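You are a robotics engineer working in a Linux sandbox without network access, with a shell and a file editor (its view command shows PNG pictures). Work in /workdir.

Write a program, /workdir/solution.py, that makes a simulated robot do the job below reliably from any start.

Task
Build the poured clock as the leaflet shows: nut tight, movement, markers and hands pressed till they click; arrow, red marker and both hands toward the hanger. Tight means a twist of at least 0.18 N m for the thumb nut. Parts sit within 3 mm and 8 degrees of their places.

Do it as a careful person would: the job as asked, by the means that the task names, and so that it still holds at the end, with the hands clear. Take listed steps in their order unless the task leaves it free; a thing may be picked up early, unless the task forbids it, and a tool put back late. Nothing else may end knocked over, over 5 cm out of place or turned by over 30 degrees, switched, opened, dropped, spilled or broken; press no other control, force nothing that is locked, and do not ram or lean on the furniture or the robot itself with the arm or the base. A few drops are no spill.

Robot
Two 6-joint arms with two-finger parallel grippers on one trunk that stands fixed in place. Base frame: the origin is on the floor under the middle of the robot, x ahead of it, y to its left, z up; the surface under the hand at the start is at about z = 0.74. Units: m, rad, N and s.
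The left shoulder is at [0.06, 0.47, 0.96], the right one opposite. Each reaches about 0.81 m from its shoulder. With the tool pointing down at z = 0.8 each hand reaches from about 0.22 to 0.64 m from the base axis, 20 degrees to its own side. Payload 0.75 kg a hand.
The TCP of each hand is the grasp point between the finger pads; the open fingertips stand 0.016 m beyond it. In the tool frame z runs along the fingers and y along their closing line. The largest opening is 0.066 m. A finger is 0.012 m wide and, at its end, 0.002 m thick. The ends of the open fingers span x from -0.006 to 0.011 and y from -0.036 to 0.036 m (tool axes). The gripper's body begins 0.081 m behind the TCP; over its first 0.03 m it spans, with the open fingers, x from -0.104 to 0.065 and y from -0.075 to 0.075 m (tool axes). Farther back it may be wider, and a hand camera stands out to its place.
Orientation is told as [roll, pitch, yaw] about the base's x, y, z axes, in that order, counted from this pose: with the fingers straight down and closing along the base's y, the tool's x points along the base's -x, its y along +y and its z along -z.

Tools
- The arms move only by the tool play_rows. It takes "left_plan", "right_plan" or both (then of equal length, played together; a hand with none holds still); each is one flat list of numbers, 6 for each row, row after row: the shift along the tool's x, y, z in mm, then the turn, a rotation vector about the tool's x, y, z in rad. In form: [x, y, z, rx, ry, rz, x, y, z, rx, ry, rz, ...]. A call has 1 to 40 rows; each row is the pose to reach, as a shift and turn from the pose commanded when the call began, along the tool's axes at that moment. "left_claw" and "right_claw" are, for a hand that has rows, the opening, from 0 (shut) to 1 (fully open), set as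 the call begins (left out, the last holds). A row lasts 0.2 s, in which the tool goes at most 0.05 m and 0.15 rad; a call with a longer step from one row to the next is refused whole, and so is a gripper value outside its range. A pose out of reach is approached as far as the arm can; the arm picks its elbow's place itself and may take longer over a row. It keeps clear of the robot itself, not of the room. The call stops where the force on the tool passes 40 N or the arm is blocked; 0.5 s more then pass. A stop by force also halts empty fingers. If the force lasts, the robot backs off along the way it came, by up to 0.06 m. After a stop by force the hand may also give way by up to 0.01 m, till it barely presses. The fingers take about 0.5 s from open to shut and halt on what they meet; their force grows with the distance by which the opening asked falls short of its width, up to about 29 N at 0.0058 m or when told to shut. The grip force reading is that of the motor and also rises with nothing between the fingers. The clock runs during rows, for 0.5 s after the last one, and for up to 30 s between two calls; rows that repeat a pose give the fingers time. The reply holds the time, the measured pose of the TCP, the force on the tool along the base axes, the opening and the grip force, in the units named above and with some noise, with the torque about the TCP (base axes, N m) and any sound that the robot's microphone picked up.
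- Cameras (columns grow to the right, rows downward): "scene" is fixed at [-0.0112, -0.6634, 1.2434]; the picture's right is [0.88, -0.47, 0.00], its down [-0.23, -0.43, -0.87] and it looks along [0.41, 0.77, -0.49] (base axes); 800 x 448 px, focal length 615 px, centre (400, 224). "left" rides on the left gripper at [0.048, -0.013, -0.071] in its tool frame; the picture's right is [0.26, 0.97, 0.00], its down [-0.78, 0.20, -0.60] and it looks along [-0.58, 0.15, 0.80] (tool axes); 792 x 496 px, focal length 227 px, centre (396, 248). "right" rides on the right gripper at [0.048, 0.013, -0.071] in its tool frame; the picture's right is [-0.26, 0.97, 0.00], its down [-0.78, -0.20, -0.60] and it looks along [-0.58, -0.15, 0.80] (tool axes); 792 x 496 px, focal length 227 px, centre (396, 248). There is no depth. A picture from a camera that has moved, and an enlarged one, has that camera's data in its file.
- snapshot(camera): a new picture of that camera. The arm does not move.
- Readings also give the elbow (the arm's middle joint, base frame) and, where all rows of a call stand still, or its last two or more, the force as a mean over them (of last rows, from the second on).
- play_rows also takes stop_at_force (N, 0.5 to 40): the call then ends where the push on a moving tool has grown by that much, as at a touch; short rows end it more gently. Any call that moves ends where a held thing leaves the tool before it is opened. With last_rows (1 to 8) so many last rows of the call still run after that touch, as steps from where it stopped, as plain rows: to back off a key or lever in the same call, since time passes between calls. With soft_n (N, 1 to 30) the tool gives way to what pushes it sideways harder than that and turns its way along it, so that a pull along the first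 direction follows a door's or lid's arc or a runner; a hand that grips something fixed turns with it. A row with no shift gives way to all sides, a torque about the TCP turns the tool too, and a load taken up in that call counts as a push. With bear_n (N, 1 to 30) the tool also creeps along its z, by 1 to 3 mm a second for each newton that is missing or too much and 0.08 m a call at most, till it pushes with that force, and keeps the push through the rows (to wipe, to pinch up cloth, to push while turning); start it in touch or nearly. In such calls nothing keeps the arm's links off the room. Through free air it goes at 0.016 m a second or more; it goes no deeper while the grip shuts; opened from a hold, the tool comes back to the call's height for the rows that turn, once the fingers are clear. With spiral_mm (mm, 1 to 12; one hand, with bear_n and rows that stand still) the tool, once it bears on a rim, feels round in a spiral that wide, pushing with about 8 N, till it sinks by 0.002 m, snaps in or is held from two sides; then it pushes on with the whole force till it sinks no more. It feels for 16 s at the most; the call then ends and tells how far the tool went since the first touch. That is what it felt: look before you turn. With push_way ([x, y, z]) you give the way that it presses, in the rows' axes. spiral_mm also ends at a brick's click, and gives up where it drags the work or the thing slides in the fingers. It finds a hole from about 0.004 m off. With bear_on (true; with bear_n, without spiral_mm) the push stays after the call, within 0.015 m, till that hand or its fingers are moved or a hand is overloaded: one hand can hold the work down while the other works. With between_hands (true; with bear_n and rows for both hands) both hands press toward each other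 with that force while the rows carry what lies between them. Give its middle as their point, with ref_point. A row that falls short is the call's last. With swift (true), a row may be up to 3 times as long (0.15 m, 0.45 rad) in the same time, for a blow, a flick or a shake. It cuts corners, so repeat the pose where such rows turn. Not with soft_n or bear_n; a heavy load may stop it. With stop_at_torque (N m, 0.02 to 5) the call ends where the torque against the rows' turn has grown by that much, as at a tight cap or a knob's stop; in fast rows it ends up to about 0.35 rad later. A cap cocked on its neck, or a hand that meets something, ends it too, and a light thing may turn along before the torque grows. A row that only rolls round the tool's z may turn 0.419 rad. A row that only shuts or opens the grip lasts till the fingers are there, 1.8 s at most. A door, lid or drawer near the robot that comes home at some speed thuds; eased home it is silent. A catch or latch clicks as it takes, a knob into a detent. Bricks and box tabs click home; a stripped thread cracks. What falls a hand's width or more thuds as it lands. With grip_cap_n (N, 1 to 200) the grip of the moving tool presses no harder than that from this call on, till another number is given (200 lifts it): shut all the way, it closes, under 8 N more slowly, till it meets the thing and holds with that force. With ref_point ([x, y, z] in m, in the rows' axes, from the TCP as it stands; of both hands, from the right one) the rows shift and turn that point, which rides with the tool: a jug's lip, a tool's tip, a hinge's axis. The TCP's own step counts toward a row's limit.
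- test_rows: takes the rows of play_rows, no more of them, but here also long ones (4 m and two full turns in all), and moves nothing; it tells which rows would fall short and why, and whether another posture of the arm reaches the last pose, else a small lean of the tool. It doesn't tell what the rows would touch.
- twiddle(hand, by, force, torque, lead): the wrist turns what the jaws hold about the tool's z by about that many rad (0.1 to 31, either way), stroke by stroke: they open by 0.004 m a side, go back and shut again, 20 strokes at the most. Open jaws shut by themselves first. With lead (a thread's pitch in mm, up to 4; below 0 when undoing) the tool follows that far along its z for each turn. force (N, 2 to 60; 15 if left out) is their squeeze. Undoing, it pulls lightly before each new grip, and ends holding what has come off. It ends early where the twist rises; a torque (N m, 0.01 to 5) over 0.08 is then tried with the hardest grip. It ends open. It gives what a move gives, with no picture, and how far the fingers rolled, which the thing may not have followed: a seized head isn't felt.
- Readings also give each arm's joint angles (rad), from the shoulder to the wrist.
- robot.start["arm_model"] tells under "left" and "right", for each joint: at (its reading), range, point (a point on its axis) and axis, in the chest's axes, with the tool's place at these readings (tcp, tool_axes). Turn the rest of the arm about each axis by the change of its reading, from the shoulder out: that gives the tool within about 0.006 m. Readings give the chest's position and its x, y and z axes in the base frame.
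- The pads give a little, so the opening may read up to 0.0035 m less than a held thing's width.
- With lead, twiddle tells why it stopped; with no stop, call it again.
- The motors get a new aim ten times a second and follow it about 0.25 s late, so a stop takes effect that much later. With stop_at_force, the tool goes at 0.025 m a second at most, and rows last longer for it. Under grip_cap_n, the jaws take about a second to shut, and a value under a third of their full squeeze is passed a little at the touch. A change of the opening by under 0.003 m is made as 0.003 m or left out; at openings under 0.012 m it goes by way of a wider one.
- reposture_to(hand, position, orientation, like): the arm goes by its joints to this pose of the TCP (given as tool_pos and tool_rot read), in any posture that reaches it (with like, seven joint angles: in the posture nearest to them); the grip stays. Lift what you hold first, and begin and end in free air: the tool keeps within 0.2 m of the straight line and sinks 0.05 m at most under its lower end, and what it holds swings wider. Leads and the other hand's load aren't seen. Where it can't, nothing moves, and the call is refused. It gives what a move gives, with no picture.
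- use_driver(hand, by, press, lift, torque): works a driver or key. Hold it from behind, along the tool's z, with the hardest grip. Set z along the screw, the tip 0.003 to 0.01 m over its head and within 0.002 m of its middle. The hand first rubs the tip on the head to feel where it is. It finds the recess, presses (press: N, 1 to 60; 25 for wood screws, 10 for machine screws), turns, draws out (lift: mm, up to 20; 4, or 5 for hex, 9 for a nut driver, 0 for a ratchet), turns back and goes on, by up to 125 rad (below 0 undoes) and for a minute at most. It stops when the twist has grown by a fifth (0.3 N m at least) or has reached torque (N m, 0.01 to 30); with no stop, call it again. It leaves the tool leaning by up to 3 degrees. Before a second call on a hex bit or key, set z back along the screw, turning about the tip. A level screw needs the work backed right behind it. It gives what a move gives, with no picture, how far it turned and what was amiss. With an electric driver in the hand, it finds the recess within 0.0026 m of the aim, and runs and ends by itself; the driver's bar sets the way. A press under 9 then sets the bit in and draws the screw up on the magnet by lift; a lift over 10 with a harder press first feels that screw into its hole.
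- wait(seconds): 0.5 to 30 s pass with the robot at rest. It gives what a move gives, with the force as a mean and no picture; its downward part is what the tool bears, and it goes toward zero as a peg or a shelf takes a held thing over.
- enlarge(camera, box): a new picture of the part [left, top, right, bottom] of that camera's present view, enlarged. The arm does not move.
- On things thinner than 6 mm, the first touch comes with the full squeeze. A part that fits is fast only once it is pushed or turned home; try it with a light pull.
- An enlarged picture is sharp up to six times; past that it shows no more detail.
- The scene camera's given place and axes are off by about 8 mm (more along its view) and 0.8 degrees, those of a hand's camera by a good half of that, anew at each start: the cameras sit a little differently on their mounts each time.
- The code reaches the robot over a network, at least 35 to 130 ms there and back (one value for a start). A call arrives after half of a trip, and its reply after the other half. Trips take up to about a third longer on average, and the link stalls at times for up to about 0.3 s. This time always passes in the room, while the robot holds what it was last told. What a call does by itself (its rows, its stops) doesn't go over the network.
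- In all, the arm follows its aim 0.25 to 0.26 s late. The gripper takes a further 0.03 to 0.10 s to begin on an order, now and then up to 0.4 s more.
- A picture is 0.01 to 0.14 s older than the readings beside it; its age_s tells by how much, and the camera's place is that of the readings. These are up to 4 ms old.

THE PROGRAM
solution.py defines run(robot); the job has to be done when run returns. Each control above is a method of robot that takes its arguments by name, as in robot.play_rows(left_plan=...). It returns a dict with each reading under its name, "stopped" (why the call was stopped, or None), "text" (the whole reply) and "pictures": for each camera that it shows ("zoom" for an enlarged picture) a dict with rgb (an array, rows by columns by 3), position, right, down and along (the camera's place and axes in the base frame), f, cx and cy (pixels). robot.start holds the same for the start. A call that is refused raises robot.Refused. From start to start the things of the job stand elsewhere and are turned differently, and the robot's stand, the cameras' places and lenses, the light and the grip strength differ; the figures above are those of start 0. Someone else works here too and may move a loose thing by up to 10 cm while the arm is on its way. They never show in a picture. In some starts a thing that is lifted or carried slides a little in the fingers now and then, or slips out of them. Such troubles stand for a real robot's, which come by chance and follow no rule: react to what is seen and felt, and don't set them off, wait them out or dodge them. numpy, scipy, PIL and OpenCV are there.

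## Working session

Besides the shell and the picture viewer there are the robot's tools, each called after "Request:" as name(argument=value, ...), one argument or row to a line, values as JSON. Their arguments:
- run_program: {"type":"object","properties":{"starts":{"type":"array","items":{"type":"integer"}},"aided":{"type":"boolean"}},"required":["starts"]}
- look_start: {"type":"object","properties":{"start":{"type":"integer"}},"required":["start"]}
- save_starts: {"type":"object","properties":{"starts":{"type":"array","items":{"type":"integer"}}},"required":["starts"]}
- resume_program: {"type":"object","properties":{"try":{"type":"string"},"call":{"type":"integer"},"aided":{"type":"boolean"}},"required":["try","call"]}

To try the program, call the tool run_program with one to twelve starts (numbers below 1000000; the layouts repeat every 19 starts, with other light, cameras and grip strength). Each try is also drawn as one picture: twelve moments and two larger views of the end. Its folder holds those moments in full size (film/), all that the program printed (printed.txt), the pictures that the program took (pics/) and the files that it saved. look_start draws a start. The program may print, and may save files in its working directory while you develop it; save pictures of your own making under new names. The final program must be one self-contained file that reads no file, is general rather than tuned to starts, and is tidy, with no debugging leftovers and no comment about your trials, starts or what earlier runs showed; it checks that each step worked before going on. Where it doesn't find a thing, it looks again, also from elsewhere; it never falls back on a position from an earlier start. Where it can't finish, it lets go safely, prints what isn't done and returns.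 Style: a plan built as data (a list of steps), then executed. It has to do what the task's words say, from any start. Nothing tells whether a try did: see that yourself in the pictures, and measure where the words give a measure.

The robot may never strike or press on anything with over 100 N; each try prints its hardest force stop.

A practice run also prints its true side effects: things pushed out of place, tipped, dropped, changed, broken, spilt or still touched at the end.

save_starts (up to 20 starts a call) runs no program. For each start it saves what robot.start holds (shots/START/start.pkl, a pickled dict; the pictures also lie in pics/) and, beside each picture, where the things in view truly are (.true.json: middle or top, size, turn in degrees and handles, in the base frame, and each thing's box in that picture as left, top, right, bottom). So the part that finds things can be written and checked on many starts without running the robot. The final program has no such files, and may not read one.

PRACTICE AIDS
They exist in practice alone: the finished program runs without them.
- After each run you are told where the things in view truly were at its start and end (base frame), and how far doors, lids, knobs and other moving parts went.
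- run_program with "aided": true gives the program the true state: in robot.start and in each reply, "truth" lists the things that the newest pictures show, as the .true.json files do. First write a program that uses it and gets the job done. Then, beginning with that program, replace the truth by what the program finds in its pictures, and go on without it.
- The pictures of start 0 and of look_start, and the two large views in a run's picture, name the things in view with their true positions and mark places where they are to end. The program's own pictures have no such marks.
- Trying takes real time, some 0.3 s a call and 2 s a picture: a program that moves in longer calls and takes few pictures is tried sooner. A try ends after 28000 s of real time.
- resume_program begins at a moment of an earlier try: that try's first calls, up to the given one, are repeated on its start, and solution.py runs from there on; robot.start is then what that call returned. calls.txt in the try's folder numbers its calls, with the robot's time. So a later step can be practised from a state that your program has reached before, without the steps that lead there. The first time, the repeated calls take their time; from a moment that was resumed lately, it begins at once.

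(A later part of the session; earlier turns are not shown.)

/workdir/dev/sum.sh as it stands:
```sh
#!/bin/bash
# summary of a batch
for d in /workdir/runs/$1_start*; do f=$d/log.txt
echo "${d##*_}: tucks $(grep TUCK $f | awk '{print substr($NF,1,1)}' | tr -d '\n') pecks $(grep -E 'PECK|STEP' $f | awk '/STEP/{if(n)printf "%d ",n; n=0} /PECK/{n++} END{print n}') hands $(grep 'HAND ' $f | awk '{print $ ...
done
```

Request:
run_program(
  starts=[76,77,78,79,80,81,82,83,84,85,86,87],
)

```text
start 76: the program ran to its end; ended at 718 s after 547 calls; force stops 0; side effects: none; picture: runs/054_start76/film.png
truly, at the start (base frame, m): clock case middle [0.391, 0.11, 0.753], turned -78.0 degrees; poured dial middle [0.447, 0.381, 0.792], turned -81.0 degrees; rubber washer middle [0.442, -0.126, 0.754], turned 89.0 degrees; clock movement middle [0.291, 0.356, 0.771], turned -81.0 degrees; thumb nut middle [0.496, -0.149, 0.748], turned -31.0 degrees; twelve marker middle [0.285, -0.224, 0.75], turned 89.0 degrees; hour marker middle [0.334, -0.277, 0.75], turned 89.0 degrees; hour marker middle [0.287, -0.12, 0.75], turned 89.0 degrees; quarter marker middle [0.336, -0.173, 0.75], turned 89.0 degrees; hour marker middle [0.385, -0.226, 0.75], turned 89.0 degrees; hour marker middle [0.284, -0.276, 0.75], turned 89.0 degrees; quarter marker middle [0.387, -0.122, 0.75], turned 89.0 degrees; hour marker middle [0.286, -0.172, 0.75], turned 89.0 degrees; hour marker middle [0.335, -0.225, 0.75], turned 89.0 degrees; quarter marker middle [0.384, -0.278, 0.75], turned 89.0 degrees; hour marker middle [0.337, -0.121, 0.75], turned 89.0 degrees
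truly, at the end (base frame, m): clock case middle [0.363, 0.035, 0.753], turned -68.0 degrees; poured dial middle [0.342, 0.026, 0.77], turned -67.0 degrees; rubber washer middle [0.341, 0.027, 0.774], turned 85.0 degrees; clock movement middle [0.337, 0.025, 0.775], turned -68.0 degrees; thumb nut middle [0.342, 0.027, 0.78], turned -62.0 degrees; twelve marker middle [0.414, 0.056, 0.778], turned 37.0 degrees; hour marker middle [0.419, 0.016, 0.778], turned 30.0 degrees; hour marker middle [0.404, -0.021, 0.778], turned 89.0 degrees; quarter marker middle [0.27, -0.004, 0.778], turned 108.0 degrees; hour marker middle [0.264, 0.036, 0.778], turned 87.0 degrees; hour marker middle [0.332, -0.051, 0.778], turned 80.0 degrees; quarter marker middle [0.312, 0.098, 0.778], turned 69.0 degrees; hour marker middle [0.28, 0.073, 0.778], turned 70.0 degrees; hour marker middle [0.389, 0.088, 0.778], turned 49.0 degrees; quarter marker middle [0.372, -0.046, 0.778], turned 89.0 degrees; hour marker middle [0.294, -0.036, 0.778], turned 50.0 degrees
[546] The clock is built.
[547] end; sim 718 real 1437 s

start 77: the program ran to its end; ended at 769 s after 576 calls; force stops 0; side effects: none; picture: runs/054_start77/film.png
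truly, at the start (base frame, m): clock case middle [0.443, 0.038, 0.753], turned 33.0 degrees; poured dial middle [0.488, 0.299, 0.792], turned -89.0 degrees; rubber washer middle [0.494, -0.189, 0.754], turned 89.0 degrees; clock movement middle [0.33, 0.295, 0.771], turned -89.0 degrees; thumb nut middle [0.727, -0.268, 0.744], turned -110.0 degrees; twelve marker middle [0.337, -0.287, 0.75], turned 89.0 degrees; hour marker middle [0.386, -0.34, 0.75], turned 89.0 degrees; hour marker middle [0.339, -0.183, 0.75], turned 89.0 degrees; quarter marker middle [0.388, -0.236, 0.75], turned 89.0 degrees; hour marker middle [0.437, -0.289, 0.75], turned 89.0 degrees; hour marker middle [0.336, -0.339, 0.75], turned 89.0 degrees; quarter marker middle [0.439, -0.185, 0.75], turned 89.0 degrees; hour marker middle [0.338, -0.235, 0.75], turned 89.0 degrees; hour marker middle [0.387, -0.288, 0.75], turned 89.0 degrees; quarter marker middle [0.436, -0.341, 0.75], turned 89.0 degrees; hour marker middle [0.389, -0.184, 0.75], turned 89.0 degrees
truly, at the end (base frame, m): clock case middle [0.347, -0.014, 0.753], turned -64.0 degrees; poured dial middle [0.325, -0.025, 0.77], turned -63.0 degrees; rubber washer middle [0.325, -0.024, 0.774], turned 97.0 degrees; clock movement middle [0.321, -0.026, 0.775], turned -63.0 degrees; thumb nut middle [0.325, -0.024, 0.78], turned -131.0 degrees; twelve marker middle [0.395, 0.011, 0.778], turned 40.0 degrees; hour marker middle [0.321, -0.103, 0.778], turned 90.0 degrees; hour marker middle [0.33, 0.053, 0.778], turned 60.0 degrees; quarter marker middle [0.256, -0.06, 0.778], turned 119.0 degrees; hour marker middle [0.283, -0.09, 0.778], turned 89.0 degrees; hour marker middle [0.391, -0.067, 0.778], turned 88.0 degrees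; quarter marker middle [0.29, 0.045, 0.778], turned 89.0 degrees; hour marker middle [0.368, 0.041, 0.778], turned 48.0 degrees; hour marker middle [0.403, -0.029, 0.778], turned 88.0 degrees; quarter marker middle [0.361, -0.094, 0.778], turned 89.0 degrees; hour marker middle [0.26, 0.018, 0.778], turned 89.0 degrees
[575] The clock is built.
[576] end; sim 769 real 1513 s

start 78: the program ran to its end; ended at 900 s after 687 calls; force stops 0; side effects: none; picture: runs/054_start78/film.png
truly, at the start (base frame, m): clock case middle [0.499, 0.133, 0.753], turned -158.0 degrees; poured dial middle [0.479, 0.463, 0.792], turned -93.0 degrees; rubber washer middle [0.502, -0.084, 0.754], turned 90.0 degrees; clock movement middle [0.321, 0.473, 0.771], turned -93.0 degrees; thumb nut middle [0.59, -0.119, 0.748], turned 136.0 degrees; twelve marker middle [0.347, -0.186, 0.75], turned 90.0 degrees; hour marker middle [0.398, -0.238, 0.75], turned 90.0 degrees; hour marker middle [0.347, -0.082, 0.75], turned 90.0 degrees; quarter marker middle [0.397, -0.134, 0.75], turned 90.0 degrees; hour marker middle [0.447, -0.185, 0.75], turned 90.0 degrees; hour marker middle [0.348, -0.238, 0.75], turned 90.0 degrees; quarter marker middle [0.447, -0.081, 0.75], turned 90.0 degrees; hour marker middle [0.347, -0.134, 0.75], turned 90.0 degrees; hour marker middle [0.397, -0.186, 0.75], turned 90.0 degrees; quarter marker middle [0.448, -0.237, 0.75], turned 90.0 degrees; hour marker middle [0.397, -0.082, 0.75], turned 90.0 degrees
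truly, at the end (base frame, m): clock case middle [0.348, 0.084, 0.753], turned -32.0 degrees; poured dial middle [0.335, 0.064, 0.77], turned -32.0 degrees; rubber washer middle [0.335, 0.064, 0.774], turned 116.0 degrees; clock movement middle [0.333, 0.06, 0.775], turned -32.0 degrees; thumb nut middle [0.336, 0.064, 0.78], turned 167.0 degrees; twelve marker middle [0.376, 0.131, 0.778], turned 90.0 degrees; hour marker middle [0.372, -0.005, 0.778], turned 118.0 degrees; hour marker middle [0.298, 0.133, 0.778], turned -180.0 degrees; quarter marker middle [0.294, -0.002, 0.778], turned 138.0 degrees; hour marker middle [0.333, -0.014, 0.778], turned 109.0 degrees; hour marker middle [0.413, 0.062, 0.778], turned 69.0 degrees; quarter marker middle [0.269, 0.105, 0.778], turned 107.0 degrees; hour marker middle [0.338, 0.142, 0.778], turned 79.0 degrees; hour marker middle [0.404, 0.101, 0.778], turned 88.0 degrees; quarter marker middle [0.402, 0.023, 0.778], turned 120.0 degrees; hour marker middle [0.257, 0.067, 0.778], turned 129.0 degrees
[379] press on the white marker at 11: the white marker is no longer where it was
[394] press on the white marker at 11: the fingers meet something on their way down
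[587] press on the hour hand: the hour hand had to be turned
[597] press on the hour hand: the hour hand had to be turned
[611] press on the hour hand: the hour hand had to be turned
[621] press on the hour hand: the hour hand had to be turned
[630] press on the hour hand: the hour hand had to be turned
[640] press on the hour hand: the hour hand had to be turned
[654] press on the hour hand: the hour hand had to be turned
[664] press on the hour hand: the hour hand had to be turned
[674] press on the hour hand: the hour hand had to be turned
[684] press on the hour hand: the hour hand had to be turned
[686] Not done: press on the hour hand; press on the minute hand
[687] end; sim 900 real 2015 s

start 79: the program ran to its end; ended at 1158 s after 406 calls; force stops 0; side effects: none; picture: runs/054_start79/film.png
truly, at the start (base frame, m): clock case middle [0.371, 0.112, 0.753], turned 135.0 degrees; poured dial middle [0.472, 0.413, 0.792], turned -94.0 degrees; rubber washer middle [0.44, -0.096, 0.754], turned 92.0 degrees; clock movement middle [0.314, 0.423, 0.771], turned -94.0 degrees; thumb nut middle [0.615, -0.159, 0.744], turned -64.0 degrees; twelve marker middle [0.288, -0.202, 0.75], turned 92.0 degrees; hour marker middle [0.339, -0.252, 0.75], turned 92.0 degrees; hour marker middle [0.285, -0.098, 0.75], turned 92.0 degrees; quarter marker middle [0.336, -0.148, 0.75], turned 92.0 degrees; hour marker middle [0.388, -0.199, 0.75], turned 92.0 degrees; hour marker middle [0.289, -0.254, 0.75], turned 92.0 degrees; quarter marker middle [0.385, -0.095, 0.75], turned 92.0 degrees; hour marker middle [0.286, -0.15, 0.75], turned 92.0 degrees; hour marker middle [0.338, -0.2, 0.75], turned 92.0 degrees; quarter marker middle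 [0.389, -0.251, 0.75], turned 92.0 degrees; hour marker middle [0.335, -0.096, 0.75], turned 92.0 degrees
truly, at the end (base frame, m): clock case middle [0.345, 0.071, 0.753], turned -70.0 degrees; poured dial middle [0.323, 0.063, 0.77], turned -70.0 degrees; rubber washer middle [0.323, 0.063, 0.774], turned 83.0 degrees; clock movement middle [0.319, 0.061, 0.775], turned -70.0 degrees; thumb nut middle [0.323, 0.063, 0.781], turned -124.0 degrees; twelve marker middle [0.288, -0.202, 0.75], turned 92.0 degrees; hour marker middle [0.339, -0.252, 0.75], turned 92.0 degrees; hour marker middle [0.284, -0.098, 0.75], turned 92.0 degrees; quarter marker middle [0.336, -0.148, 0.75], turned 92.0 degrees; hour marker middle [0.388, -0.199, 0.75], turned 92.0 degrees; hour marker middle [0.289, -0.254, 0.75], turned 92.0 degrees; quarter marker middle [0.384, -0.095, 0.75], turned 92.0 degrees; hour marker middle [0.286, -0.15, 0.75], turned 92.0 degrees; hour marker middle [0.338, -0.2, 0.75], turned 92.0 degrees; quarter marker middle [0.389, -0.251, 0.75], turned 92.0 degrees; hour marker middle [0.334, -0.097, 0.75], turned 92.0 degrees
[76] lay the dial on the case: stopped in row 2 (left hand): the held thing left the tool; the commanded pose is now the measured one
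[131] slip on the thumb nut: stopped in row 7 (right hand): the held thing left the tool; the commanded pose is now the measured one
[164] slip on the thumb nut: the thumb nut is not on the spindle
[195] slip on the thumb nut: no thumb nut is to be found
[225] slip on the thumb nut: no thumb nut is to be found
[255] slip on the thumb nut: no thumb nut is to be found
[285] slip on the thumb nut: no thumb nut is to be found
[315] slip on the thumb nut: no thumb nut is to be found
[345] slip on the thumb nut: no thumb nut is to be found
[375] slip on the thumb nut: no thumb nut is to be found
[405] slip on the thumb nut: no thumb nut is to be found
[405] Not done: slip on the thumb nut; tighten the thumb nut; press on the red marker; press on the brass marker at 9; press on the bras
[406] end; sim 1158 real 2338 s

start 80: the program ran to its end; ended at 816 s after 632 calls; force stops 0; side effects: none; picture: runs/054_start80/film.png
truly, at the start (base frame, m): clock case middle [0.438, 0.118, 0.753], turned -166.0 degrees; poured dial middle [0.455, 0.415, 0.792], turned -98.0 degrees; rubber washer middle [0.437, -0.069, 0.754], turned 93.0 degrees; clock movement middle [0.298, 0.437, 0.771], turned -98.0 degrees; thumb nut middle [0.577, -0.1, 0.744], turned 131.0 degrees; twelve marker middle [0.287, -0.177, 0.75], turned 93.0 degrees; hour marker middle [0.34, -0.227, 0.75], turned 93.0 degrees; hour marker middle [0.282, -0.073, 0.75], turned 93.0 degrees; quarter marker middle [0.335, -0.123, 0.75], turned 93.0 degrees; hour marker middle [0.387, -0.172, 0.75], turned 93.0 degrees; hour marker middle [0.29, -0.229, 0.75], turned 93.0 degrees; quarter marker middle [0.382, -0.068, 0.75], turned 93.0 degrees; hour marker middle [0.285, -0.125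, 0.75], turned 93.0 degrees; hour marker middle [0.337, -0.175, 0.75], turned 93.0 degrees; quarter marker middle [0.39, -0.224, 0.75], turned 93.0 degrees; hour marker middle [0.332, -0.071, 0.75], turned 93.0 degrees
truly, at the end (base frame, m): clock case middle [0.366, 0.083, 0.753], turned -65.0 degrees; poured dial middle [0.345, 0.073, 0.77], turned -65.0 degrees; rubber washer middle [0.345, 0.074, 0.774], turned 84.0 degrees; clock movement middle [0.34, 0.072, 0.775], turned -65.0 degrees; thumb nut middle [0.345, 0.074, 0.78], turned -120.0 degrees; twelve marker middle [0.416, 0.106, 0.778], turned 52.0 degrees; hour marker middle [0.409, 0.028, 0.778], turned 165.0 degrees; hour marker middle [0.281, 0.118, 0.778], turned 63.0 degrees; quarter marker middle [0.274, 0.04, 0.778], turned 114.0 degrees; hour marker middle [0.3, 0.009, 0.778], turned 62.0 degrees; hour marker middle [0.338, -0.005, 0.778], turned 94.0 degrees; quarter marker middle [0.312, 0.144, 0.778], turned 174.0 degrees; hour marker middle [0.268, 0.08, 0.778], turned 90.0 degrees; hour marker middle [0.423, 0.066, 0.778], turned 54.0 degrees; quarter marker middle [0.378, 0.002, 0.778], turned 92.0 degrees; hour marker middle [0.352, 0.151, 0.778], turned 153.0 degrees
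[133] slip on the thumb nut: stopped in row 11 (right hand): the held thing left the tool; the commanded pose is now the measured one
[566] press on the minute hand: the minute hand is no longer where it was
[631] The clock is built.
[632] end; sim 816 real 1661 s

start 81: the program ran to its end; ended at 856 s after 615 calls; force stops 0; side effects: none; picture: runs/054_start81/film.png
truly, at the start (base frame, m): clock case middle [0.384, 0.145, 0.753], turned -54.0 degrees; poured dial middle [0.44, 0.418, 0.792], turned -94.0 degrees; rubber washer middle [0.447, -0.09, 0.754], turned 90.0 degrees; clock movement middle [0.282, 0.427, 0.771], turned -94.0 degrees; thumb nut middle [0.636, -0.156, 0.744], turned -94.0 degrees; twelve marker middle [0.292, -0.191, 0.75], turned 90.0 degrees; hour marker middle [0.342, -0.243, 0.75], turned 90.0 degrees; hour marker middle [0.292, -0.087, 0.75], turned 90.0 degrees; quarter marker middle [0.342, -0.139, 0.75], turned 90.0 degrees; hour marker middle [0.392, -0.191, 0.75], turned 90.0 degrees; hour marker middle [0.292, -0.243, 0.75], turned 90.0 degrees; quarter marker middle [0.392, -0.087, 0.75], turned 90.0 degrees; hour marker middle [0.292, -0.139, 0.75], turned 90.0 degrees; hour marker middle [0.342, -0.191, 0.75], turned 90.0 degrees; quarter marker middle [0.392, -0.243, 0.75], turned 90.0 degrees; hour marker middle [0.342, -0.087, 0.75], turned 90.0 degrees
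truly, at the end (base frame, m): clock case middle [0.353, 0.06, 0.753], turned -73.0 degrees; poured dial middle [0.33, 0.053, 0.77], turned -73.0 degrees; rubber washer middle [0.33, 0.054, 0.774], turned 82.0 degrees; clock movement middle [0.326, 0.052, 0.775], turned -73.0 degrees; thumb nut middle [0.331, 0.053, 0.78], turned -96.0 degrees; twelve marker middle [0.405, 0.075, 0.778], turned 51.0 degrees; hour marker middle [0.387, -0.001, 0.778], turned 144.0 degrees; hour marker middle [0.274, 0.106, 0.778], turned 60.0 degrees; quarter marker middle [0.256, 0.03, 0.778], turned 113.0 degrees; hour marker middle [0.277, -0.004, 0.778], turned 70.0 degrees; hour marker middle [0.312, -0.023, 0.778], turned 82.0 degrees; quarter marker middle [0.308, 0.127, 0.778], turned 70.0 degrees; hour marker middle [0.384, 0.109, 0.778], turned 151.0 degrees; hour marker middle [0.406, 0.035, 0.778], turned 56.0 degrees; quarter marker middle [0.353, -0.022, 0.778], turned 91.0 degrees; hour marker middle [0.348, 0.129, 0.778], turned 143.0 degrees
[50] press the movement into the case: the movement is no longer where it was
[224] tighten the thumb nut: the nut slides out of the fingers
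[614] The clock is built.
[615] end; sim 856 real 1857 s

start 82: the program ran to its end; ended at 809 s after 617 calls; force stops 0; side effects: none; picture: runs/054_start82/film.png
truly, at the start (base frame, m): clock case middle [0.435, 0.031, 0.753], turned 53.0 degrees; poured dial middle [0.481, 0.302, 0.792], turned -86.0 degrees; rubber washer middle [0.488, -0.214, 0.754], turned 92.0 degrees; clock movement middle [0.323, 0.292, 0.771], turned -86.0 degrees; thumb nut middle [0.726, -0.256, 0.744], turned -140.0 degrees; twelve marker middle [0.337, -0.321, 0.75], turned 92.0 degrees; hour marker middle [0.389, -0.371, 0.75], turned 92.0 degrees; hour marker middle [0.333, -0.217, 0.75], turned 92.0 degrees; quarter marker middle [0.385, -0.267, 0.75], turned 92.0 degrees; hour marker middle [0.437, -0.317, 0.75], turned 92.0 degrees; hour marker middle [0.339, -0.373, 0.75], turned 92.0 degrees; quarter marker middle [0.433, -0.213, 0.75], turned 92.0 degrees; hour marker middle [0.335, -0.269, 0.75], turned 92.0 degrees; hour marker middle [0.387, -0.319, 0.75], turned 92.0 degrees; quarter marker middle [0.439, -0.369, 0.75], turned 92.0 degrees; hour marker middle [0.383, -0.215, 0.75], turned 92.0 degrees
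truly, at the end (base frame, m): clock case middle [0.361, -0.001, 0.753], turned -63.0 degrees; poured dial middle [0.34, -0.012, 0.769], turned -63.0 degrees; rubber washer middle [0.34, -0.012, 0.774], turned 87.0 degrees; clock movement middle [0.336, -0.014, 0.775], turned -62.0 degrees; thumb nut middle [0.34, -0.012, 0.78], turned -173.0 degrees; twelve marker middle [0.409, 0.024, 0.778], turned 41.0 degrees; hour marker middle [0.336, -0.09, 0.778], turned 92.0 degrees; hour marker middle [0.344, 0.066, 0.778], turned 51.0 degrees; quarter marker middle [0.27, -0.047, 0.778], turned 132.0 degrees; hour marker middle [0.297, -0.077, 0.778], turned 91.0 degrees; hour marker middle [0.405, -0.054, 0.778], turned 91.0 degrees; quarter marker middle [0.304, 0.058, 0.778], turned 102.0 degrees; hour marker middle [0.382, 0.054, 0.778], turned 46.0 degrees; hour marker middle [0.418, -0.016, 0.778], turned 71.0 degrees; quarter marker middle [0.375, -0.081, 0.778], turned 91.0 degrees; hour marker middle [0.274, 0.031, 0.778], turned 92.0 degrees
[50] press the movement into the case: stopped in row 5 (left hand): the held thing left the tool; the commanded pose is now the measur
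[151] slip on the thumb nut: the thumb nut is no longer where it was
[569] press on the hour hand: the hour hand has turned in the fingers
[616] The clock is built.
[617] end; sim 808 real 1610 s

start 83: the program ran to its end; ended at 845 s after 631 calls; force stops 0; side effects: none; picture: runs/054_start83/film.png
truly, at the start (base frame, m): clock case middle [0.4, 0.126, 0.753], turned -55.0 degrees; poured dial middle [0.457, 0.434, 0.792], turned -77.0 degrees; rubber washer middle [0.447, -0.09, 0.754], turned 90.0 degrees; clock movement middle [0.303, 0.397, 0.771], turned -77.0 degrees; thumb nut middle [0.572, -0.064, 0.744], turned -118.0 degrees; twelve marker middle [0.292, -0.191, 0.75], turned 90.0 degrees; hour marker middle [0.342, -0.243, 0.75], turned 90.0 degrees; hour marker middle [0.292, -0.087, 0.75], turned 90.0 degrees; quarter marker middle [0.342, -0.139, 0.75], turned 90.0 degrees; hour marker middle [0.392, -0.191, 0.75], turned 90.0 degrees; hour marker middle [0.292, -0.243, 0.75], turned 90.0 degrees; quarter marker middle [0.392, -0.087, 0.75], turned 90.0 degrees; hour marker middle [0.292, -0.139, 0.75], turned 90.0 degrees; hour marker middle [0.342, -0.191, 0.75], turned 90.0 degrees; quarter marker middle [0.392, -0.243, 0.75], turned 90.0 degrees; hour marker middle [0.342, -0.087, 0.75], turned 90.0 degrees
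truly, at the end (base frame, m): clock case middle [0.338, 0.077, 0.753], turned -54.0 degrees; poured dial middle [0.319, 0.063, 0.77], turned -55.0 degrees; rubber washer middle [0.319, 0.064, 0.774], turned 127.0 degrees; clock movement middle [0.315, 0.06, 0.775], turned -54.0 degrees; thumb nut middle [0.319, 0.063, 0.78], turned -146.0 degrees; twelve marker middle [0.382, 0.109, 0.778], turned 63.0 degrees; hour marker middle [0.39, 0.031, 0.778], turned 44.0 degrees; hour marker middle [0.248, 0.096, 0.778], turned 84.0 degrees; quarter marker middle [0.255, 0.018, 0.778], turned 96.0 degrees; hour marker middle [0.286, -0.008, 0.778], turned 90.0 degrees; hour marker middle [0.326, -0.014, 0.778], turned 93.0 degrees; quarter marker middle [0.273, 0.127, 0.778], turned 73.0 degrees; hour marker middle [0.351, 0.134, 0.778], turned 155.0 degrees; hour marker middle [0.396, 0.071, 0.778], turned 53.0 degrees; quarter marker middle [0.364, 0.0, 0.778], turned 94.0 degrees; hour marker middle [0.311, 0.141, 0.778], turned 153.0 degrees
[626] press on the minute hand: the minute hand had to be turned
[630] The clock is built.
[631] end; sim 844 real 1877 s

start 84: the program ran to its end; ended at 756 s after 597 calls; force stops 0; side effects: none; picture: runs/054_start84/film.png
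truly, at the start (base frame, m): clock case middle [0.464, 0.209, 0.753], turned -33.0 degrees; poured dial middle [0.442, 0.489, 0.792], turned -99.0 degrees; rubber washer middle [0.444, 0.005, 0.754], turned 87.0 degrees; clock movement middle [0.285, 0.514, 0.771], turned -99.0 degrees; thumb nut middle [0.625, -0.067, 0.744], turned -152.0 degrees; twelve marker middle [0.284, -0.088, 0.75], turned 87.0 degrees; hour marker middle [0.331, -0.142, 0.75], turned 87.0 degrees; hour marker middle [0.289, 0.016, 0.75], turned 87.0 degrees; quarter marker middle [0.336, -0.039, 0.75], turned 87.0 degrees; hour marker middle [0.383, -0.093, 0.75], turned 87.0 degrees; hour marker middle [0.281, -0.14, 0.75], turned 87.0 degrees; quarter marker middle [0.389, 0.011, 0.75], turned 87.0 degrees; hour marker middle [0.286, -0.036, 0.75], turned 87.0 degrees; hour marker middle [0.334, -0.091, 0.75], turned 87.0 degrees; quarter marker middle [0.381, -0.145, 0.75], turned 87.0 degrees; hour marker middle [0.339, 0.013, 0.75], turned 87.0 degrees
truly, at the end (base frame, m): clock case middle [0.351, 0.18, 0.753], turned -67.0 degrees; poured dial middle [0.329, 0.17, 0.77], turned -66.0 degrees; rubber washer middle [0.329, 0.17, 0.774], turned 102.0 degrees; clock movement middle [0.325, 0.169, 0.775], turned -67.0 degrees; thumb nut middle [0.33, 0.171, 0.78], turned 179.0 degrees; twelve marker middle [0.401, 0.201, 0.778], turned 107.0 degrees; hour marker middle [0.392, 0.124, 0.778], turned 64.0 degrees; hour marker middle [0.266, 0.217, 0.778], turned 143.0 degrees; quarter marker middle [0.257, 0.139, 0.778], turned 78.0 degrees; hour marker middle [0.283, 0.108, 0.778], turned 47.0 degrees; hour marker middle [0.32, 0.093, 0.778], turned 67.0 degrees; quarter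 marker middle [0.298, 0.242, 0.778], turned 146.0 degrees; hour marker middle [0.375, 0.233, 0.778], turned 86.0 degrees; hour marker middle [0.406, 0.161, 0.778], turned 126.0 degrees; quarter marker middle [0.36, 0.099, 0.778], turned 124.0 degrees; hour marker middle [0.338, 0.248, 0.778], turned 117.0 degrees
[525] press on the hour hand: the hour hand has turned in the fingers
[596] The clock is built.
[597] end; sim 756 real 1525 s

start 85: the program ran to its end; ended at 785 s after 602 calls; force stops 0; side effects: none; picture: runs/054_start85/film.png
truly, at the start (base frame, m): clock case middle [0.413, 0.138, 0.753], turned -113.0 degrees; poured dial middle [0.464, 0.422, 0.792], turned -83.0 degrees; rubber washer middle [0.447, -0.09, 0.754], turned 90.0 degrees; clock movement middle [0.307, 0.403, 0.771], turned -83.0 degrees; thumb nut middle [0.671, -0.161, 0.744], turned 158.0 degrees; twelve marker middle [0.292, -0.191, 0.75], turned 90.0 degrees; hour marker middle [0.342, -0.243, 0.75], turned 90.0 degrees; hour marker middle [0.292, -0.087, 0.75], turned 90.0 degrees; quarter marker middle [0.342, -0.139, 0.75], turned 90.0 degrees; hour marker middle [0.392, -0.191, 0.75], turned 90.0 degrees; hour marker middle [0.292, -0.243, 0.75], turned 90.0 degrees; quarter marker middle [0.392, -0.087, 0.75], turned 90.0 degrees; hour marker middle [0.292, -0.139, 0.75], turned 90.0 degrees; hour marker middle [0.342, -0.191, 0.75], turned 90.0 degrees; quarter marker middle [0.392, -0.243, 0.75], turned 90.0 degrees; hour marker middle [0.342, -0.087, 0.75], turned 90.0 degrees
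truly, at the end (base frame, m): clock case middle [0.346, 0.069, 0.753], turned -66.0 degrees; poured dial middle [0.325, 0.06, 0.77], turned -65.0 degrees; rubber washer middle [0.325, 0.06, 0.774], turned 104.0 degrees; clock movement middle [0.32, 0.057, 0.775], turned -65.0 degrees; thumb nut middle [0.325, 0.06, 0.78], turned 164.0 degrees; twelve marker middle [0.396, 0.093, 0.778], turned 52.0 degrees; hour marker middle [0.389, 0.015, 0.778], turned 39.0 degrees; hour marker middle [0.262, 0.104, 0.778], turned 81.0 degrees; quarter marker middle [0.255, 0.027, 0.778], turned 120.0 degrees; hour marker middle [0.281, -0.004, 0.778], turned 71.0 degrees; hour marker middle [0.319, -0.018, 0.778], turned 90.0 degrees; quarter marker middle [0.292, 0.13, 0.778], turned 72.0 degrees; hour marker middle [0.37, 0.124, 0.778], turned 150.0 degrees; hour marker middle [0.403, 0.053, 0.778], turned 49.0 degrees; quarter marker middle [0.358, -0.011, 0.778], turned 91.0 degrees; hour marker middle [0.332, 0.138, 0.778], turned 152.0 degrees
[601] The clock is built.
[602] end; sim 785 real 1579 s

start 86: the program ran to its end; ended at 740 s after 579 calls; force stops 0; side effects: none; picture: runs/054_start86/film.png
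truly, at the start (base frame, m): clock case middle [0.494, 0.025, 0.753], turned 16.0 degrees; poured dial middle [0.514, 0.312, 0.792], turned -85.0 degrees; rubber washer middle [0.497, -0.19, 0.754], turned 90.0 degrees; clock movement middle [0.356, 0.299, 0.771], turned -85.0 degrees; thumb nut middle [0.72, -0.243, 0.744], turned -125.0 degrees; twelve marker middle [0.342, -0.291, 0.75], turned 90.0 degrees; hour marker middle [0.392, -0.343, 0.75], turned 90.0 degrees; hour marker middle [0.342, -0.187, 0.75], turned 90.0 degrees; quarter marker middle [0.392, -0.239, 0.75], turned 90.0 degrees; hour marker middle [0.442, -0.291, 0.75], turned 90.0 degrees; hour marker middle [0.342, -0.343, 0.75], turned 90.0 degrees; quarter marker middle [0.442, -0.187, 0.75], turned 90.0 degrees; hour marker middle [0.342, -0.239, 0.75], turned 90.0 degrees; hour marker middle [0.392, -0.291, 0.75], turned 90.0 degrees; quarter marker middle [0.442, -0.343, 0.75], turned 90.0 degrees; hour marker middle [0.392, -0.187, 0.75], turned 90.0 degrees
truly, at the end (base frame, m): clock case middle [0.347, -0.019, 0.753], turned -64.0 degrees; poured dial middle [0.327, -0.03, 0.77], turned -63.0 degrees; rubber washer middle [0.327, -0.03, 0.774], turned 93.0 degrees; clock movement middle [0.322, -0.032, 0.775], turned -64.0 degrees; thumb nut middle [0.326, -0.029, 0.78], turned -155.0 degrees; twelve marker middle [0.396, 0.005, 0.778], turned 39.0 degrees; hour marker middle [0.322, -0.108, 0.778], turned 91.0 degrees; hour marker middle [0.331, 0.048, 0.778], turned 60.0 degrees; quarter marker middle [0.257, -0.065, 0.778], turned 101.0 degrees; hour marker middle [0.284, -0.095, 0.778], turned 91.0 degrees; hour marker middle [0.392, -0.073, 0.778], turned 89.0 degrees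; quarter marker middle [0.292, 0.04, 0.778], turned 90.0 degrees; hour marker middle [0.369, 0.035, 0.778], turned 51.0 degrees; hour marker middle [0.405, -0.034, 0.778], turned 89.0 degrees; quarter marker middle [0.362, -0.099, 0.778], turned 91.0 degrees; hour marker middle [0.261, 0.013, 0.778], turned 91.0 degrees
[127] slip on the thumb nut: the thumb nut is no longer where it was
[578] The clock is built.
[579] end; sim 740 real 1420 s

start 87: the program ran to its end; ended at 783 s after 582 calls; force stops 0; side effects: none; picture: runs/054_start87/film.png
truly, at the start (base frame, m): clock case middle [0.466, 0.063, 0.753], turned 82.0 degrees; poured dial middle [0.459, 0.442, 0.792], turned -81.0 degrees; rubber washer middle [0.452, -0.127, 0.754], turned 85.0 degrees; clock movement middle [0.303, 0.417, 0.771], turned -81.0 degrees; thumb nut middle [0.6, -0.14, 0.744], turned -91.0 degrees; twelve marker middle [0.288, -0.213, 0.75], turned 85.0 degrees; hour marker middle [0.333, -0.269, 0.75], turned 85.0 degrees; hour marker middle [0.298, -0.109, 0.75], turned 85.0 degrees; quarter marker middle [0.343, -0.166, 0.75], turned 85.0 degrees; hour marker middle [0.388, -0.222, 0.75], turned 85.0 degrees; hour marker middle [0.283, -0.265, 0.75], turned 85.0 degrees; quarter marker middle [0.397, -0.119, 0.75], turned 85.0 degrees; hour marker middle [0.293, -0.161, 0.75], turned 85.0 degrees; hour marker middle [0.338, -0.218, 0.75], turned 85.0 degrees; quarter marker middle [0.383, -0.274, 0.75], turned 85.0 degrees; hour marker middle [0.347, -0.114, 0.75], turned 85.0 degrees
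truly, at the end (base frame, m): clock case middle [0.348, 0.037, 0.753], turned -52.0 degrees; poured dial middle [0.329, 0.022, 0.77], turned -52.0 degrees; rubber washer middle [0.329, 0.023, 0.774], turned 140.0 degrees; clock movement middle [0.325, 0.019, 0.775], turned -52.0 degrees; thumb nut middle [0.329, 0.022, 0.78], turned -89.0 degrees; twelve marker middle [0.39, 0.07, 0.778], turned 36.0 degrees; hour marker middle [0.34, -0.056, 0.778], turned 83.0 degrees; hour marker middle [0.318, 0.099, 0.778], turned 38.0 degrees; quarter marker middle [0.267, -0.027, 0.778], turned 44.0 degrees; hour marker middle [0.3, -0.051, 0.778], turned 87.0 degrees; hour marker middle [0.401, -0.007, 0.778], turned 168.0 degrees; quarter marker middle [0.28, 0.083, 0.778], turned 85.0 degrees; hour marker middle [0.358, 0.094, 0.778], turned 35.0 degrees; hour marker middle [0.406, 0.033, 0.778], turned 49.0 degrees; quarter marker middle [0.377, -0.04, 0.778], turned 85.0 degrees; hour marker middle [0.256, 0.051, 0.778], turned 97.0 degrees
[33] set the case ready: stopped in row 6 (left hand): the held thing left the tool; the commanded pose is now the measured one
[581] The clock is built.
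[582] end; sim 783 real 1618 s
```

```bash
cd /workdir && dev/sum.sh 054; grep -v 'out of reach' runs/054_start79/log.txt | sed -n '/STEP 7/,$p' | cut -c1-220 | head -90
```

```text
start76: tucks T pecks 1 1 1 1 1 1 1 2 1 1 1 2 1 2 hands -1.0(4.5) 0.0(5.7)  pops 0 nip T f0.13 0.45 0.45;
start77: tucks FFT pecks 1 1 1 1 1 2 1 1 2 2 1 1 1 1 hands -1.0(4.5) -1.0(5.9)  pops 0 nip T f0.11 0.43 0.46;
start78: tucks T pecks 2 1 1 1 2 1 1 1 2 3 2 1 1 hands 9.0(4.5) 9.0(4.5) 9.0(4.5) 9.0(4.5) 9.0(4.5) 9.0(4.5) 9.0(4.5) 9.0(4.5) 9.0(4.5) 9.0(4.5)  pops 0 nip T f0.12 0.4 0.44;
start79: tucks T pecks 0 hands  pops 0 nip 
start80: tucks T pecks 1 1 1 1 2 1 1 1 1 3 2 1 1 5 hands 3.0(4.5) 0.0(5.9)  pops 0 nip T f0.12 0.39 0.47;
start81: tucks FT pecks 1 1 1 1 2 1 1 2 2 3 1 1 1 1 hands 2.0(4.5) 0.0(5.9)  pops 1 nip F f0.10 0.06 0.05;T f0.15 0.46 0.51;
start82: tucks FFT pecks 1 1 1 1 2 1 1 1 1 1 1 1 1 1 hands 0.0(4.5) 0.0(5.8)  pops 0 nip T f0.15 0.43 0.45;
start83: tucks T pecks 4 1 1 1 1 2 1 1 1 2 2 1 1 2 hands 3.0(4.5) 8.0(5.6) 1.0(5.8)  pops 1 nip T f0.08 0.35 0.49;
start84: tucks T pecks 1 3 1 1 1 1 1 1 1 1 1 1 1 1 hands 0.0(4.5) -1.0(5.7)  pops 0 nip T f0.12 0.42 0.47;
start85: tucks T pecks 1 1 1 1 2 1 1 1 1 1 2 1 1 5 hands 3.0(4.5) -3.0(5.7)  pops 1 nip T f0.11 0.41 0.4;
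start86: tucks FFT pecks 1 2 1 1 1 1 1 1 1 1 3 2 1 1 hands -1.0(4.5) -1.0(5.8)  pops 0 nip T f0.1 0.37 0.44;
start87: tucks T pecks 1 3 1 1 1 1 2 1 1 2 2 1 1 1 hands -1.0(4.5) 0.0(5.7)  pops 0 nip T f0.09 0.37 0.39;
[119 183s] ==== STEP 7 slip on the thumb nut
[122 189s]    survey [ 0.53  -0.144  0.744] wh(290,-93,745) wh(340,-90,746) wh(349,-244,746) br(343,-141,743) wh(293,-144,745) wh(395,-190,746) wh(299,-247,746) wh(392,-138,746) re(296,-196,743) br(390,-86,741) br(400,-2
[124 194s]    hold right pitch 28 first 40 last 50 cost 1.7
[127 198s]    located [ 622.1 -144.1  738.7] h40.0 t0.0 moved [ 1.3  0.9 -3.5] 
[130 201s]    take [0.7 0.9 0.8] mm [ 0.2 -0.1  0.3] deg F[-2.8, -1.6, -0.5] w22.8
[131 204s]    !! play_rows None stopped in row 7 (right hand): the held thing left the tool; the commanded pose is now the measured one
[131 204s] >>>> slip on the thumb nut: stopped in row 7 (right hand): the held thing left the tool; the commanded pose is now the measured one
[134 206s]    recovered
[137 212s]     dial [323.5  70.7 772.2] h21.1 t0.2 | [ 0.4 -0.3 -0.3] mm [-0.1 -0.2 -0.1] deg n446
[139 214s]     dial [323.3  70.5 772.7] h21.1 t0.2 | [-0.2 -0.2  0.6] mm [-0.  0. -0.] deg n285
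[139 214s]    spot thumb nut None q0.17 
[142 221s]    survey [ 0.4736 -0.0366  0.744 ] wh(290,-93,745) wh(340,-90,746) wh(349,-244,746) br(343,-141,743) wh(293,-144,745) wh(299,-247,746) re(296,-196,743) br(400,-242,742) wh(346,-193,745) br(390,-86,741) mi(464
[142 221s]    hold right pitch 16 first 90 last 60 cost 0.9
[144 239s]    located [482.  -83.3 742.8] h90.0 t0.0 moved [-0.7  0.2 -1.5] 
[149 245s]    take [-0.4  0.8  0.5] mm [ 0.3  0.  -0.2] deg F[0.4, 1.2, 0.0] w24.7
[151 247s]     refit [-0.5  0.  -0.1] mm [-0.1 -0.5 -0.6] deg q0.85 n84
[151 247s]     dial [322.7  71.  772. ] h21.6 t0.1 | [-0.6  0.5 -0.8] mm [0.2 0.3 0.6] deg n244
[164 264s]     dial [322.8  70.8 772.5] h21.1 t0.2 | [ 0.1 -0.2  0.5] mm [-0.  -0.3 -0.6] deg n286
[164 264s]    spot thumb nut None q0.27 
[164 264s] >>>> slip on the thumb nut: the thumb nut is not on the spindle
[166 267s]    recovered
[168 270s]     dial [323.   70.7 772.4] h21.0 t0.1 | [ 0.2 -0.1 -0.1] mm [-0.1 -0.1 -0.1] deg n438
[170 272s]     dial [323.   70.6 772.3] h21.0 t0.2 | [-0.  -0.2 -0.1] mm [-0. -0. -0.] deg n283
[170 272s]    spot thumb nut None q0.29 
[173 279s]    survey [ 0.4826 -0.0835  0.744 ] wh(290,-93,745) wh(340,-90,746) wh(349,-244,746) br(343,-141,743) wh(293,-144,745) wh(299,-247,746) re(296,-196,743) wh(346,-193,745) br(399,-243,742) ho(458,-160,746) wh(39
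[175 288s]    survey [ 0.68  -0.164  0.744] wh(290,-93,745) wh(340,-90,746) wh(349,-244,746) br(343,-141,743) wh(293,-144,745) wh(299,-247,746) re(296,-196,743) wh(346,-193,745) br(399,-243,742) ho(458,-160,746) wh(396,-
[177 292s]    survey [ 0.3   -0.194  0.744] wh(290,-93,745) wh(392,-139,746) wh(396,-190,744) wh(293,-145,747) ho(457,-161,747) mi(462,-225,745) wh(349,-245,745) wh(345,-193,746) wh(339,-90,746) br(343,-141,742) wh(299,-
[179 300s]    survey [ 0.42  -0.324  0.744] wh(290,-93,745) wh(293,-145,747) wh(339,-90,746) wh(299,-247,747) br(389,-86,744) re(296,-196,743) br(343,-143,743) wh(346,-196,745) ho(458,-164,746) wh(392,-142,745) wh(395,-1
[181 305s]    survey [ 0.6   -0.324  0.744] wh(290,-93,745) wh(293,-145,747) wh(339,-90,746) wh(299,-247,747) br(389,-86,744) re(296,-196,743) br(343,-143,743) wh(346,-196,745) ho(458,-164,746) wh(392,-142,745) wh(395,-1
[183 310s]    survey [0.52  0.006 0.744] wh(290,-93,745) wh(293,-145,747) wh(339,-90,746) wh(299,-247,747) br(389,-86,744) re(296,-196,743) br(343,-143,743) wh(346,-196,745) wh(392,-142,745) wh(395,-193,746) mi(463,-227,
[185 317s]    fallen thumb nut [329.9  76.6 761.4] h-10.8 t30.3 lean -168 q0.85 
[185 317s]    survey [0.35  0.056 0.744] wh(293,-145,747) wh(299,-247,747) re(296,-196,743) wh(346,-196,745) wh(395,-193,746) mi(463,-227,743) br(399,-243,741) wh(349,-247,746) ho(459,-159,745) br(343,-141,742) br(390,-8
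[187 335s]    survey [ 0.36  -0.144  0.744] br(343,-141,743) wh(299,-247,746) wh(290,-93,746) wh(339,-90,747) ho(457,-160,748) mi(462,-225,745) re(296,-196,743) wh(392,-138,746) wh(293,-144,746) br(390,-86,742) wh(395,-1
[189 345s]    survey [ 0.53  -0.144  0.744] br(343,-141,743) wh(299,-247,746) wh(290,-93,746) wh(339,-90,747) re(296,-196,743) wh(392,-138,746) wh(293,-144,746) br(390,-86,742) wh(395,-189,747) br(400,-242,741) wh(349,-2
[191 349s]    survey [ 0.4736 -0.0366  0.744 ] br(343,-141,743) wh(299,-247,746) wh(290,-93,746) wh(339,-90,747) re(296,-196,743) wh(293,-144,746) br(400,-242,741) wh(349,-244,746) wh(346,-192,746) br(390,-86,741) mi(463
[193 364s]    survey [ 0.4826 -0.0835  0.744 ] br(343,-141,743) wh(299,-247,746) wh(290,-93,746) wh(339,-90,747) re(296,-196,743) wh(293,-144,746) wh(349,-244,746) wh(346,-192,746) br(399,-243,742) wh(396,-190,745) ho(45
[195 373s]    survey [ 0.68  -0.164  0.744] br(343,-141,743) wh(299,-247,746) wh(290,-93,746) wh(339,-90,747) re(296,-196,743) wh(293,-144,746) wh(349,-244,746) wh(346,-192,746) br(399,-243,742) wh(396,-190,745) ho(459,-
[195 373s] >>>> slip on the thumb nut: no thumb nut is to be found
[195 373s]    recovered
[198 380s]     dial [323.4  70.5 772.2] h21.1 t0.2 | [ 0.4 -0.  -0.2] mm [-0.1 -0.2  0.1] deg n441
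[200 383s]     dial [323.   70.6 772.5] h21.1 t0.1 | [-0.4  0.1  0.3] mm [ 0.   0.1 -0. ] deg n277
[200 383s]    spot thumb nut None q0.28 
[203 390s]    survey [ 0.4826 -0.0835  0.744 ] br(343,-141,743) wh(299,-247,746) wh(290,-93,746) wh(339,-90,747) re(296,-196,743) wh(293,-144,746) wh(349,-244,746) wh(346,-192,746) br(399,-243,742) ho(459,-160,747) wh(39
[205 398s]    survey [ 0.3   -0.194  0.744] wh(290,-93,745) mi(462,-225,745) ho(457,-161,747) wh(392,-138,745) wh(395,-190,744) wh(345,-193,746) wh(339,-90,745) wh(348,-244,745) wh(292,-144,746) wh(298,-247,747) br(389,-
[207 406s]    survey [ 0.42  -0.324  0.744] wh(290,-93,745) wh(339,-90,745) wh(292,-144,746) wh(298,-247,747) br(389,-86,744) re(296,-196,743) wh(392,-141,744) wh(346,-196,745) br(343,-142,741) ho(458,-164,746) wh(395,-1
[209 411s]    survey [ 0.6   -0.324  0.744] wh(290,-93,745) wh(339,-90,745) wh(292,-144,746) wh(298,-247,747) br(389,-86,744) re(296,-196,743) wh(392,-141,744) wh(346,-196,745) br(343,-142,741) ho(458,-164,746) wh(395,-1
[211 417s]    survey [0.52  0.006 0.744] wh(290,-93,745) wh(339,-90,745) wh(292,-144,746) wh(298,-247,747) br(389,-86,744) re(296,-196,743) wh(392,-141,744) wh(346,-196,745) br(343,-142,741) wh(395,-193,745) mi(463,-226,
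[213 424s]    survey [0.35  0.056 0.744] wh(292,-144,746) wh(298,-247,747) re(296,-196,743) wh(346,-196,745) wh(395,-193,745) mi(463,-226,742) br(399,-243,741) wh(349,-247,746) ho(459,-159,745) wh(680,52,746) br(343,-141
[215 442s]    survey [ 0.36  -0.144  0.744] wh(680,52,746) wh(290,-93,746) wh(299,-247,746) wh(340,-90,747) ho(458,-160,747) wh(395,-190,747) mi(463,-225,743) re(296,-196,742) br(390,-86,742) wh(349,-244,746) br(343,-141
[217 451s]    survey [ 0.53  -0.144  0.744] wh(680,52,746) wh(290,-93,746) wh(299,-247,746) wh(340,-90,747) wh(395,-190,747) re(296,-196,742) br(390,-86,742) wh(349,-244,746) br(343,-141,743) wh(293,-144,745) wh(392,-138
[219 456s]    survey [ 0.4736 -0.0366  0.744 ] wh(680,52,746) wh(290,-93,746) wh(299,-247,746) wh(340,-90,747) re(296,-196,742) wh(349,-244,746) br(343,-141,743) wh(293,-144,745) br(400,-243,741) wh(346,-193,746) br(390,
[221 471s]    survey [ 0.68  -0.164  0.744] wh(680,52,746) wh(290,-93,746) wh(299,-247,746) wh(340,-90,747) re(296,-196,742) wh(349,-244,746) br(343,-141,743) wh(293,-144,745) br(400,-243,741) wh(346,-193,746) br(390,-86
[223 474s]    survey [ 0.4826 -0.0835  0.744 ] wh(680,52,746) wh(290,-93,746) wh(299,-247,746) wh(340,-90,747) re(296,-196,742) wh(349,-244,746) br(343,-141,743) wh(293,-144,745) wh(346,-193,746) br(399,-243,742) ho(459,
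[225 483s]    survey [ 0.3   -0.194  0.744] wh(680,52,746) wh(392,-138,745) wh(290,-93,745) wh(339,-90,746) wh(395,-190,745) ho(456,-161,747) wh(293,-145,746) wh(345,-193,746) mi(462,-225,745) wh(299,-247,747) wh(349,-24
[225 483s] >>>> slip on the thumb nut: no thumb nut is to be found
[225 483s]    recovered
[228 494s]     dial [323.1  70.7 772.3] h21.1 t0.1 | [ 0.1  0.1 -0.2] mm [-0.1 -0.1 -0. ] deg n439
[230 496s]     dial [323.   70.4 772.6] h21.1 t0.2 | [-0.1 -0.3  0.3] mm [-0.1 -0.   0. ] deg n276
[230 496s]    spot thumb nut None q0.31 
[233 502s]    survey [ 0.4826 -0.0835  0.744 ] wh(680,52,746) wh(290,-93,745) wh(339,-90,746) wh(293,-145,746) wh(345,-193,746) wh(299,-247,747) wh(349,-244,746) br(343,-141,742) re(296,-196,743) br(399,-243,741) ho(459,
[235 511s]    survey [ 0.42  -0.324  0.744] wh(680,52,746) wh(290,-93,745) wh(339,-90,746) wh(293,-145,746) wh(299,-247,747) re(296,-196,743) br(390,-87,743) wh(346,-196,746) wh(393,-141,744) ho(458,-163,746) wh(396,-193
[237 516s]    survey [ 0.6   -0.324  0.744] wh(680,52,746) wh(290,-93,745) wh(339,-90,746) wh(293,-145,746) wh(299,-247,747) re(296,-196,743) br(390,-87,743) wh(346,-196,746) wh(393,-141,744) ho(458,-163,746) wh(396,-193
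[239 521s]    survey [0.52  0.006 0.744] wh(680,52,746) wh(290,-93,745) wh(339,-90,746) wh(293,-145,746) wh(299,-247,747) re(296,-196,743) br(390,-87,743) wh(346,-196,746) wh(393,-141,744) wh(396,-193,746) br(343,-143,74
[241 527s]    fallen thumb nut [330.5  76.9 761.3] h-9.6 t29.8 lean -172 q0.82 
[241 527s]    survey [0.35  0.056 0.744] wh(680,52,746) wh(293,-145,746) wh(299,-247,747) re(296,-196,743) wh(346,-196,746) wh(396,-193,746) br(399,-243,741) mi(463,-226,743) wh(349,-247,745) ho(459,-160,745) br(343,-140
[243 545s]    survey [ 0.36  -0.144  0.744] wh(680,52,746) wh(290,-93,745) mi(462,-225,744) wh(299,-247,747) ho(457,-160,747) br(343,-141,743) wh(339,-90,746) re(296,-196,742) wh(293,-144,745) wh(349,-244,747) wh(392,-13
[245 554s]    survey [ 0.53  -0.144  0.744] wh(680,52,746) wh(290,-93,745) wh(299,-247,747) br(343,-141,743) wh(339,-90,746) re(296,-196,742) wh(293,-144,745) wh(349,-244,747) wh(392,-138,746) wh(395,-190,747) br(400,-24
[247 559s]    survey [ 0.4736 -0.0366  0.744 ] wh(680,52,746) wh(290,-93,745) wh(299,-247,747) br(343,-141,743) wh(339,-90,746) re(296,-196,742) wh(293,-144,745) wh(349,-244,747) br(400,-243,741) wh(346,-193,746) br(390,
[249 573s]    survey [ 0.68  -0.164  0.744] wh(680,52,746) wh(290,-93,745) wh(299,-247,747) br(343,-141,743) wh(339,-90,746) re(296,-196,742) wh(293,-144,745) wh(349,-244,747) br(400,-243,741) wh(346,-193,746) br(390,-86
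[251 578s]    survey [ 0.3   -0.194  0.744] wh(680,52,746) wh(290,-93,745) wh(392,-139,745) ho(457,-161,747) wh(348,-244,746) wh(339,-90,745) wh(396,-190,744) wh(292,-145,746) mi(462,-225,745) wh(345,-193,746) br(343,-14
[253 586s]    survey [ 0.4826 -0.0835  0.744 ] wh(680,52,746) wh(290,-93,745) wh(348,-244,746) wh(339,-90,745) wh(292,-145,746) wh(345,-193,746) br(343,-141,743) wh(298,-247,747) re(296,-196,743) br(399,-243,742) ho(459,
[255 595s]    survey [ 0.42  -0.324  0.744] wh(680,52,746) wh(290,-93,745) wh(339,-90,745) wh(292,-145,746) wh(298,-247,747) re(296,-196,743) br(390,-86,743) br(343,-143,743) ho(458,-164,745) wh(392,-141,744) wh(346,-196
[255 595s] >>>> slip on the thumb nut: no thumb nut is to be found
[255 595s]    recovered
[258 603s]     dial [323.2  70.7 772.2] h21.1 t0.2 | [ 0.2  0.2 -0.4] mm [-0.2 -0.1 -0. ] deg n440
[260 605s]     dial [323.   70.5 772.4] h21.1 t0.2 | [-0.2 -0.2  0.2] mm [0. 0. 0.] deg n280
[260 605s]    spot thumb nut None q0.30 
[263 612s]    survey [ 0.4826 -0.0835  0.744 ] wh(680,52,746) wh(290,-93,745) wh(339,-90,745) wh(292,-145,746) wh(298,-247,747) re(296,-196,743) br(343,-143,743) wh(346,-196,745) wh(349,-247,745) br(399,-243,742) ho(459,
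[265 621s]    survey [ 0.6   -0.324  0.744] wh(680,52,746) wh(290,-93,745) wh(339,-90,745) wh(292,-145,746) wh(298,-247,747) re(296,-196,743) br(343,-143,743) wh(346,-196,745) wh(349,-247,745) br(399,-243,742) ho(459,-16
[267 626s]    survey [0.52  0.006 0.744] wh(680,52,746) wh(290,-93,745) wh(339,-90,745) wh(292,-145,746) wh(298,-247,747) re(296,-196,743) br(343,-143,743) wh(346,-196,745) wh(349,-247,745) br(399,-243,742) br(390,-87,74
[269 632s]    survey [0.35  0.056 0.744] wh(680,52,746) wh(292,-145,746) wh(298,-247,747) re(296,-196,743) wh(346,-196,745) wh(349,-247,745) br(399,-243,742) wh(396,-190,745) mi(463,-226,743) ho(459,-159,745) br(344,-140
[271 649s]    survey [ 0.36  -0.144  0.744] wh(680,52,746) br(344,-140,743) wh(291,-92,745) ho(458,-160,747) mi(463,-224,745) wh(341,-89,746) re(297,-195,742) wh(294,-143,745) wh(350,-243,746) wh(300,-246,745) wh(396,-18
[273 658s]    survey [ 0.53  -0.144  0.744] wh(680,52,746) br(344,-140,743) wh(291,-92,745) wh(341,-89,746) re(297,-195,742) wh(294,-143,745) wh(350,-243,746) wh(300,-246,745) wh(396,-189,747) wh(393,-138,746) br(391,-85
[275 663s]    survey [ 0.4736 -0.0366  0.744 ] wh(680,52,746) br(344,-140,743) wh(291,-92,745) wh(341,-89,746) re(297,-195,742) wh(294,-143,745) wh(350,-243,746) wh(300,-246,745) br(401,-242,740) wh(347,-192,746) br(390,
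[277 678s]    survey [ 0.68  -0.164  0.744] wh(680,52,746) br(344,-140,743) wh(291,-92,745) wh(341,-89,746) re(297,-195,742) wh(294,-143,745) wh(350,-243,746) wh(300,-246,745) br(401,-242,740) wh(347,-192,746) br(390,-87
[279 682s]    survey [ 0.3   -0.194  0.744] wh(680,52,746) wh(290,-93,745) wh(339,-90,746) wh(392,-138,745) ho(457,-161,747) wh(396,-190,744) wh(345,-193,746) wh(349,-244,746) wh(293,-145,746) mi(462,-225,745) br(343,-14
[281 690s]    survey [ 0.42  -0.324  0.744] wh(680,52,746) wh(290,-93,745) wh(339,-90,746) wh(293,-145,746) re(296,-196,743) br(389,-87,745) wh(299,-247,747) wh(392,-142,745) br(343,-143,743) ho(458,-164,747) wh(346,-196
[283 696s]    survey [ 0.4826 -0.0835  0.744 ] wh(680,52,746) wh(290,-93,745) wh(339,-90,746) wh(293,-145,746) re(296,-196,743) wh(299,-247,747) br(343,-143,743) wh(346,-196,746) wh(349,-247,746) br(399,-243,742) ho(459,
[285 705s]    survey [ 0.6   -0.324  0.744] wh(680,52,746) wh(290,-93,745) wh(339,-90,746) wh(293,-145,746) re(296,-196,743) wh(299,-247,747) br(343,-143,743) wh(346,-196,746) wh(349,-247,746) br(399,-243,742) ho(459,-16
[285 705s] >>>> slip on the thumb nut: no thumb nut is to be found
```

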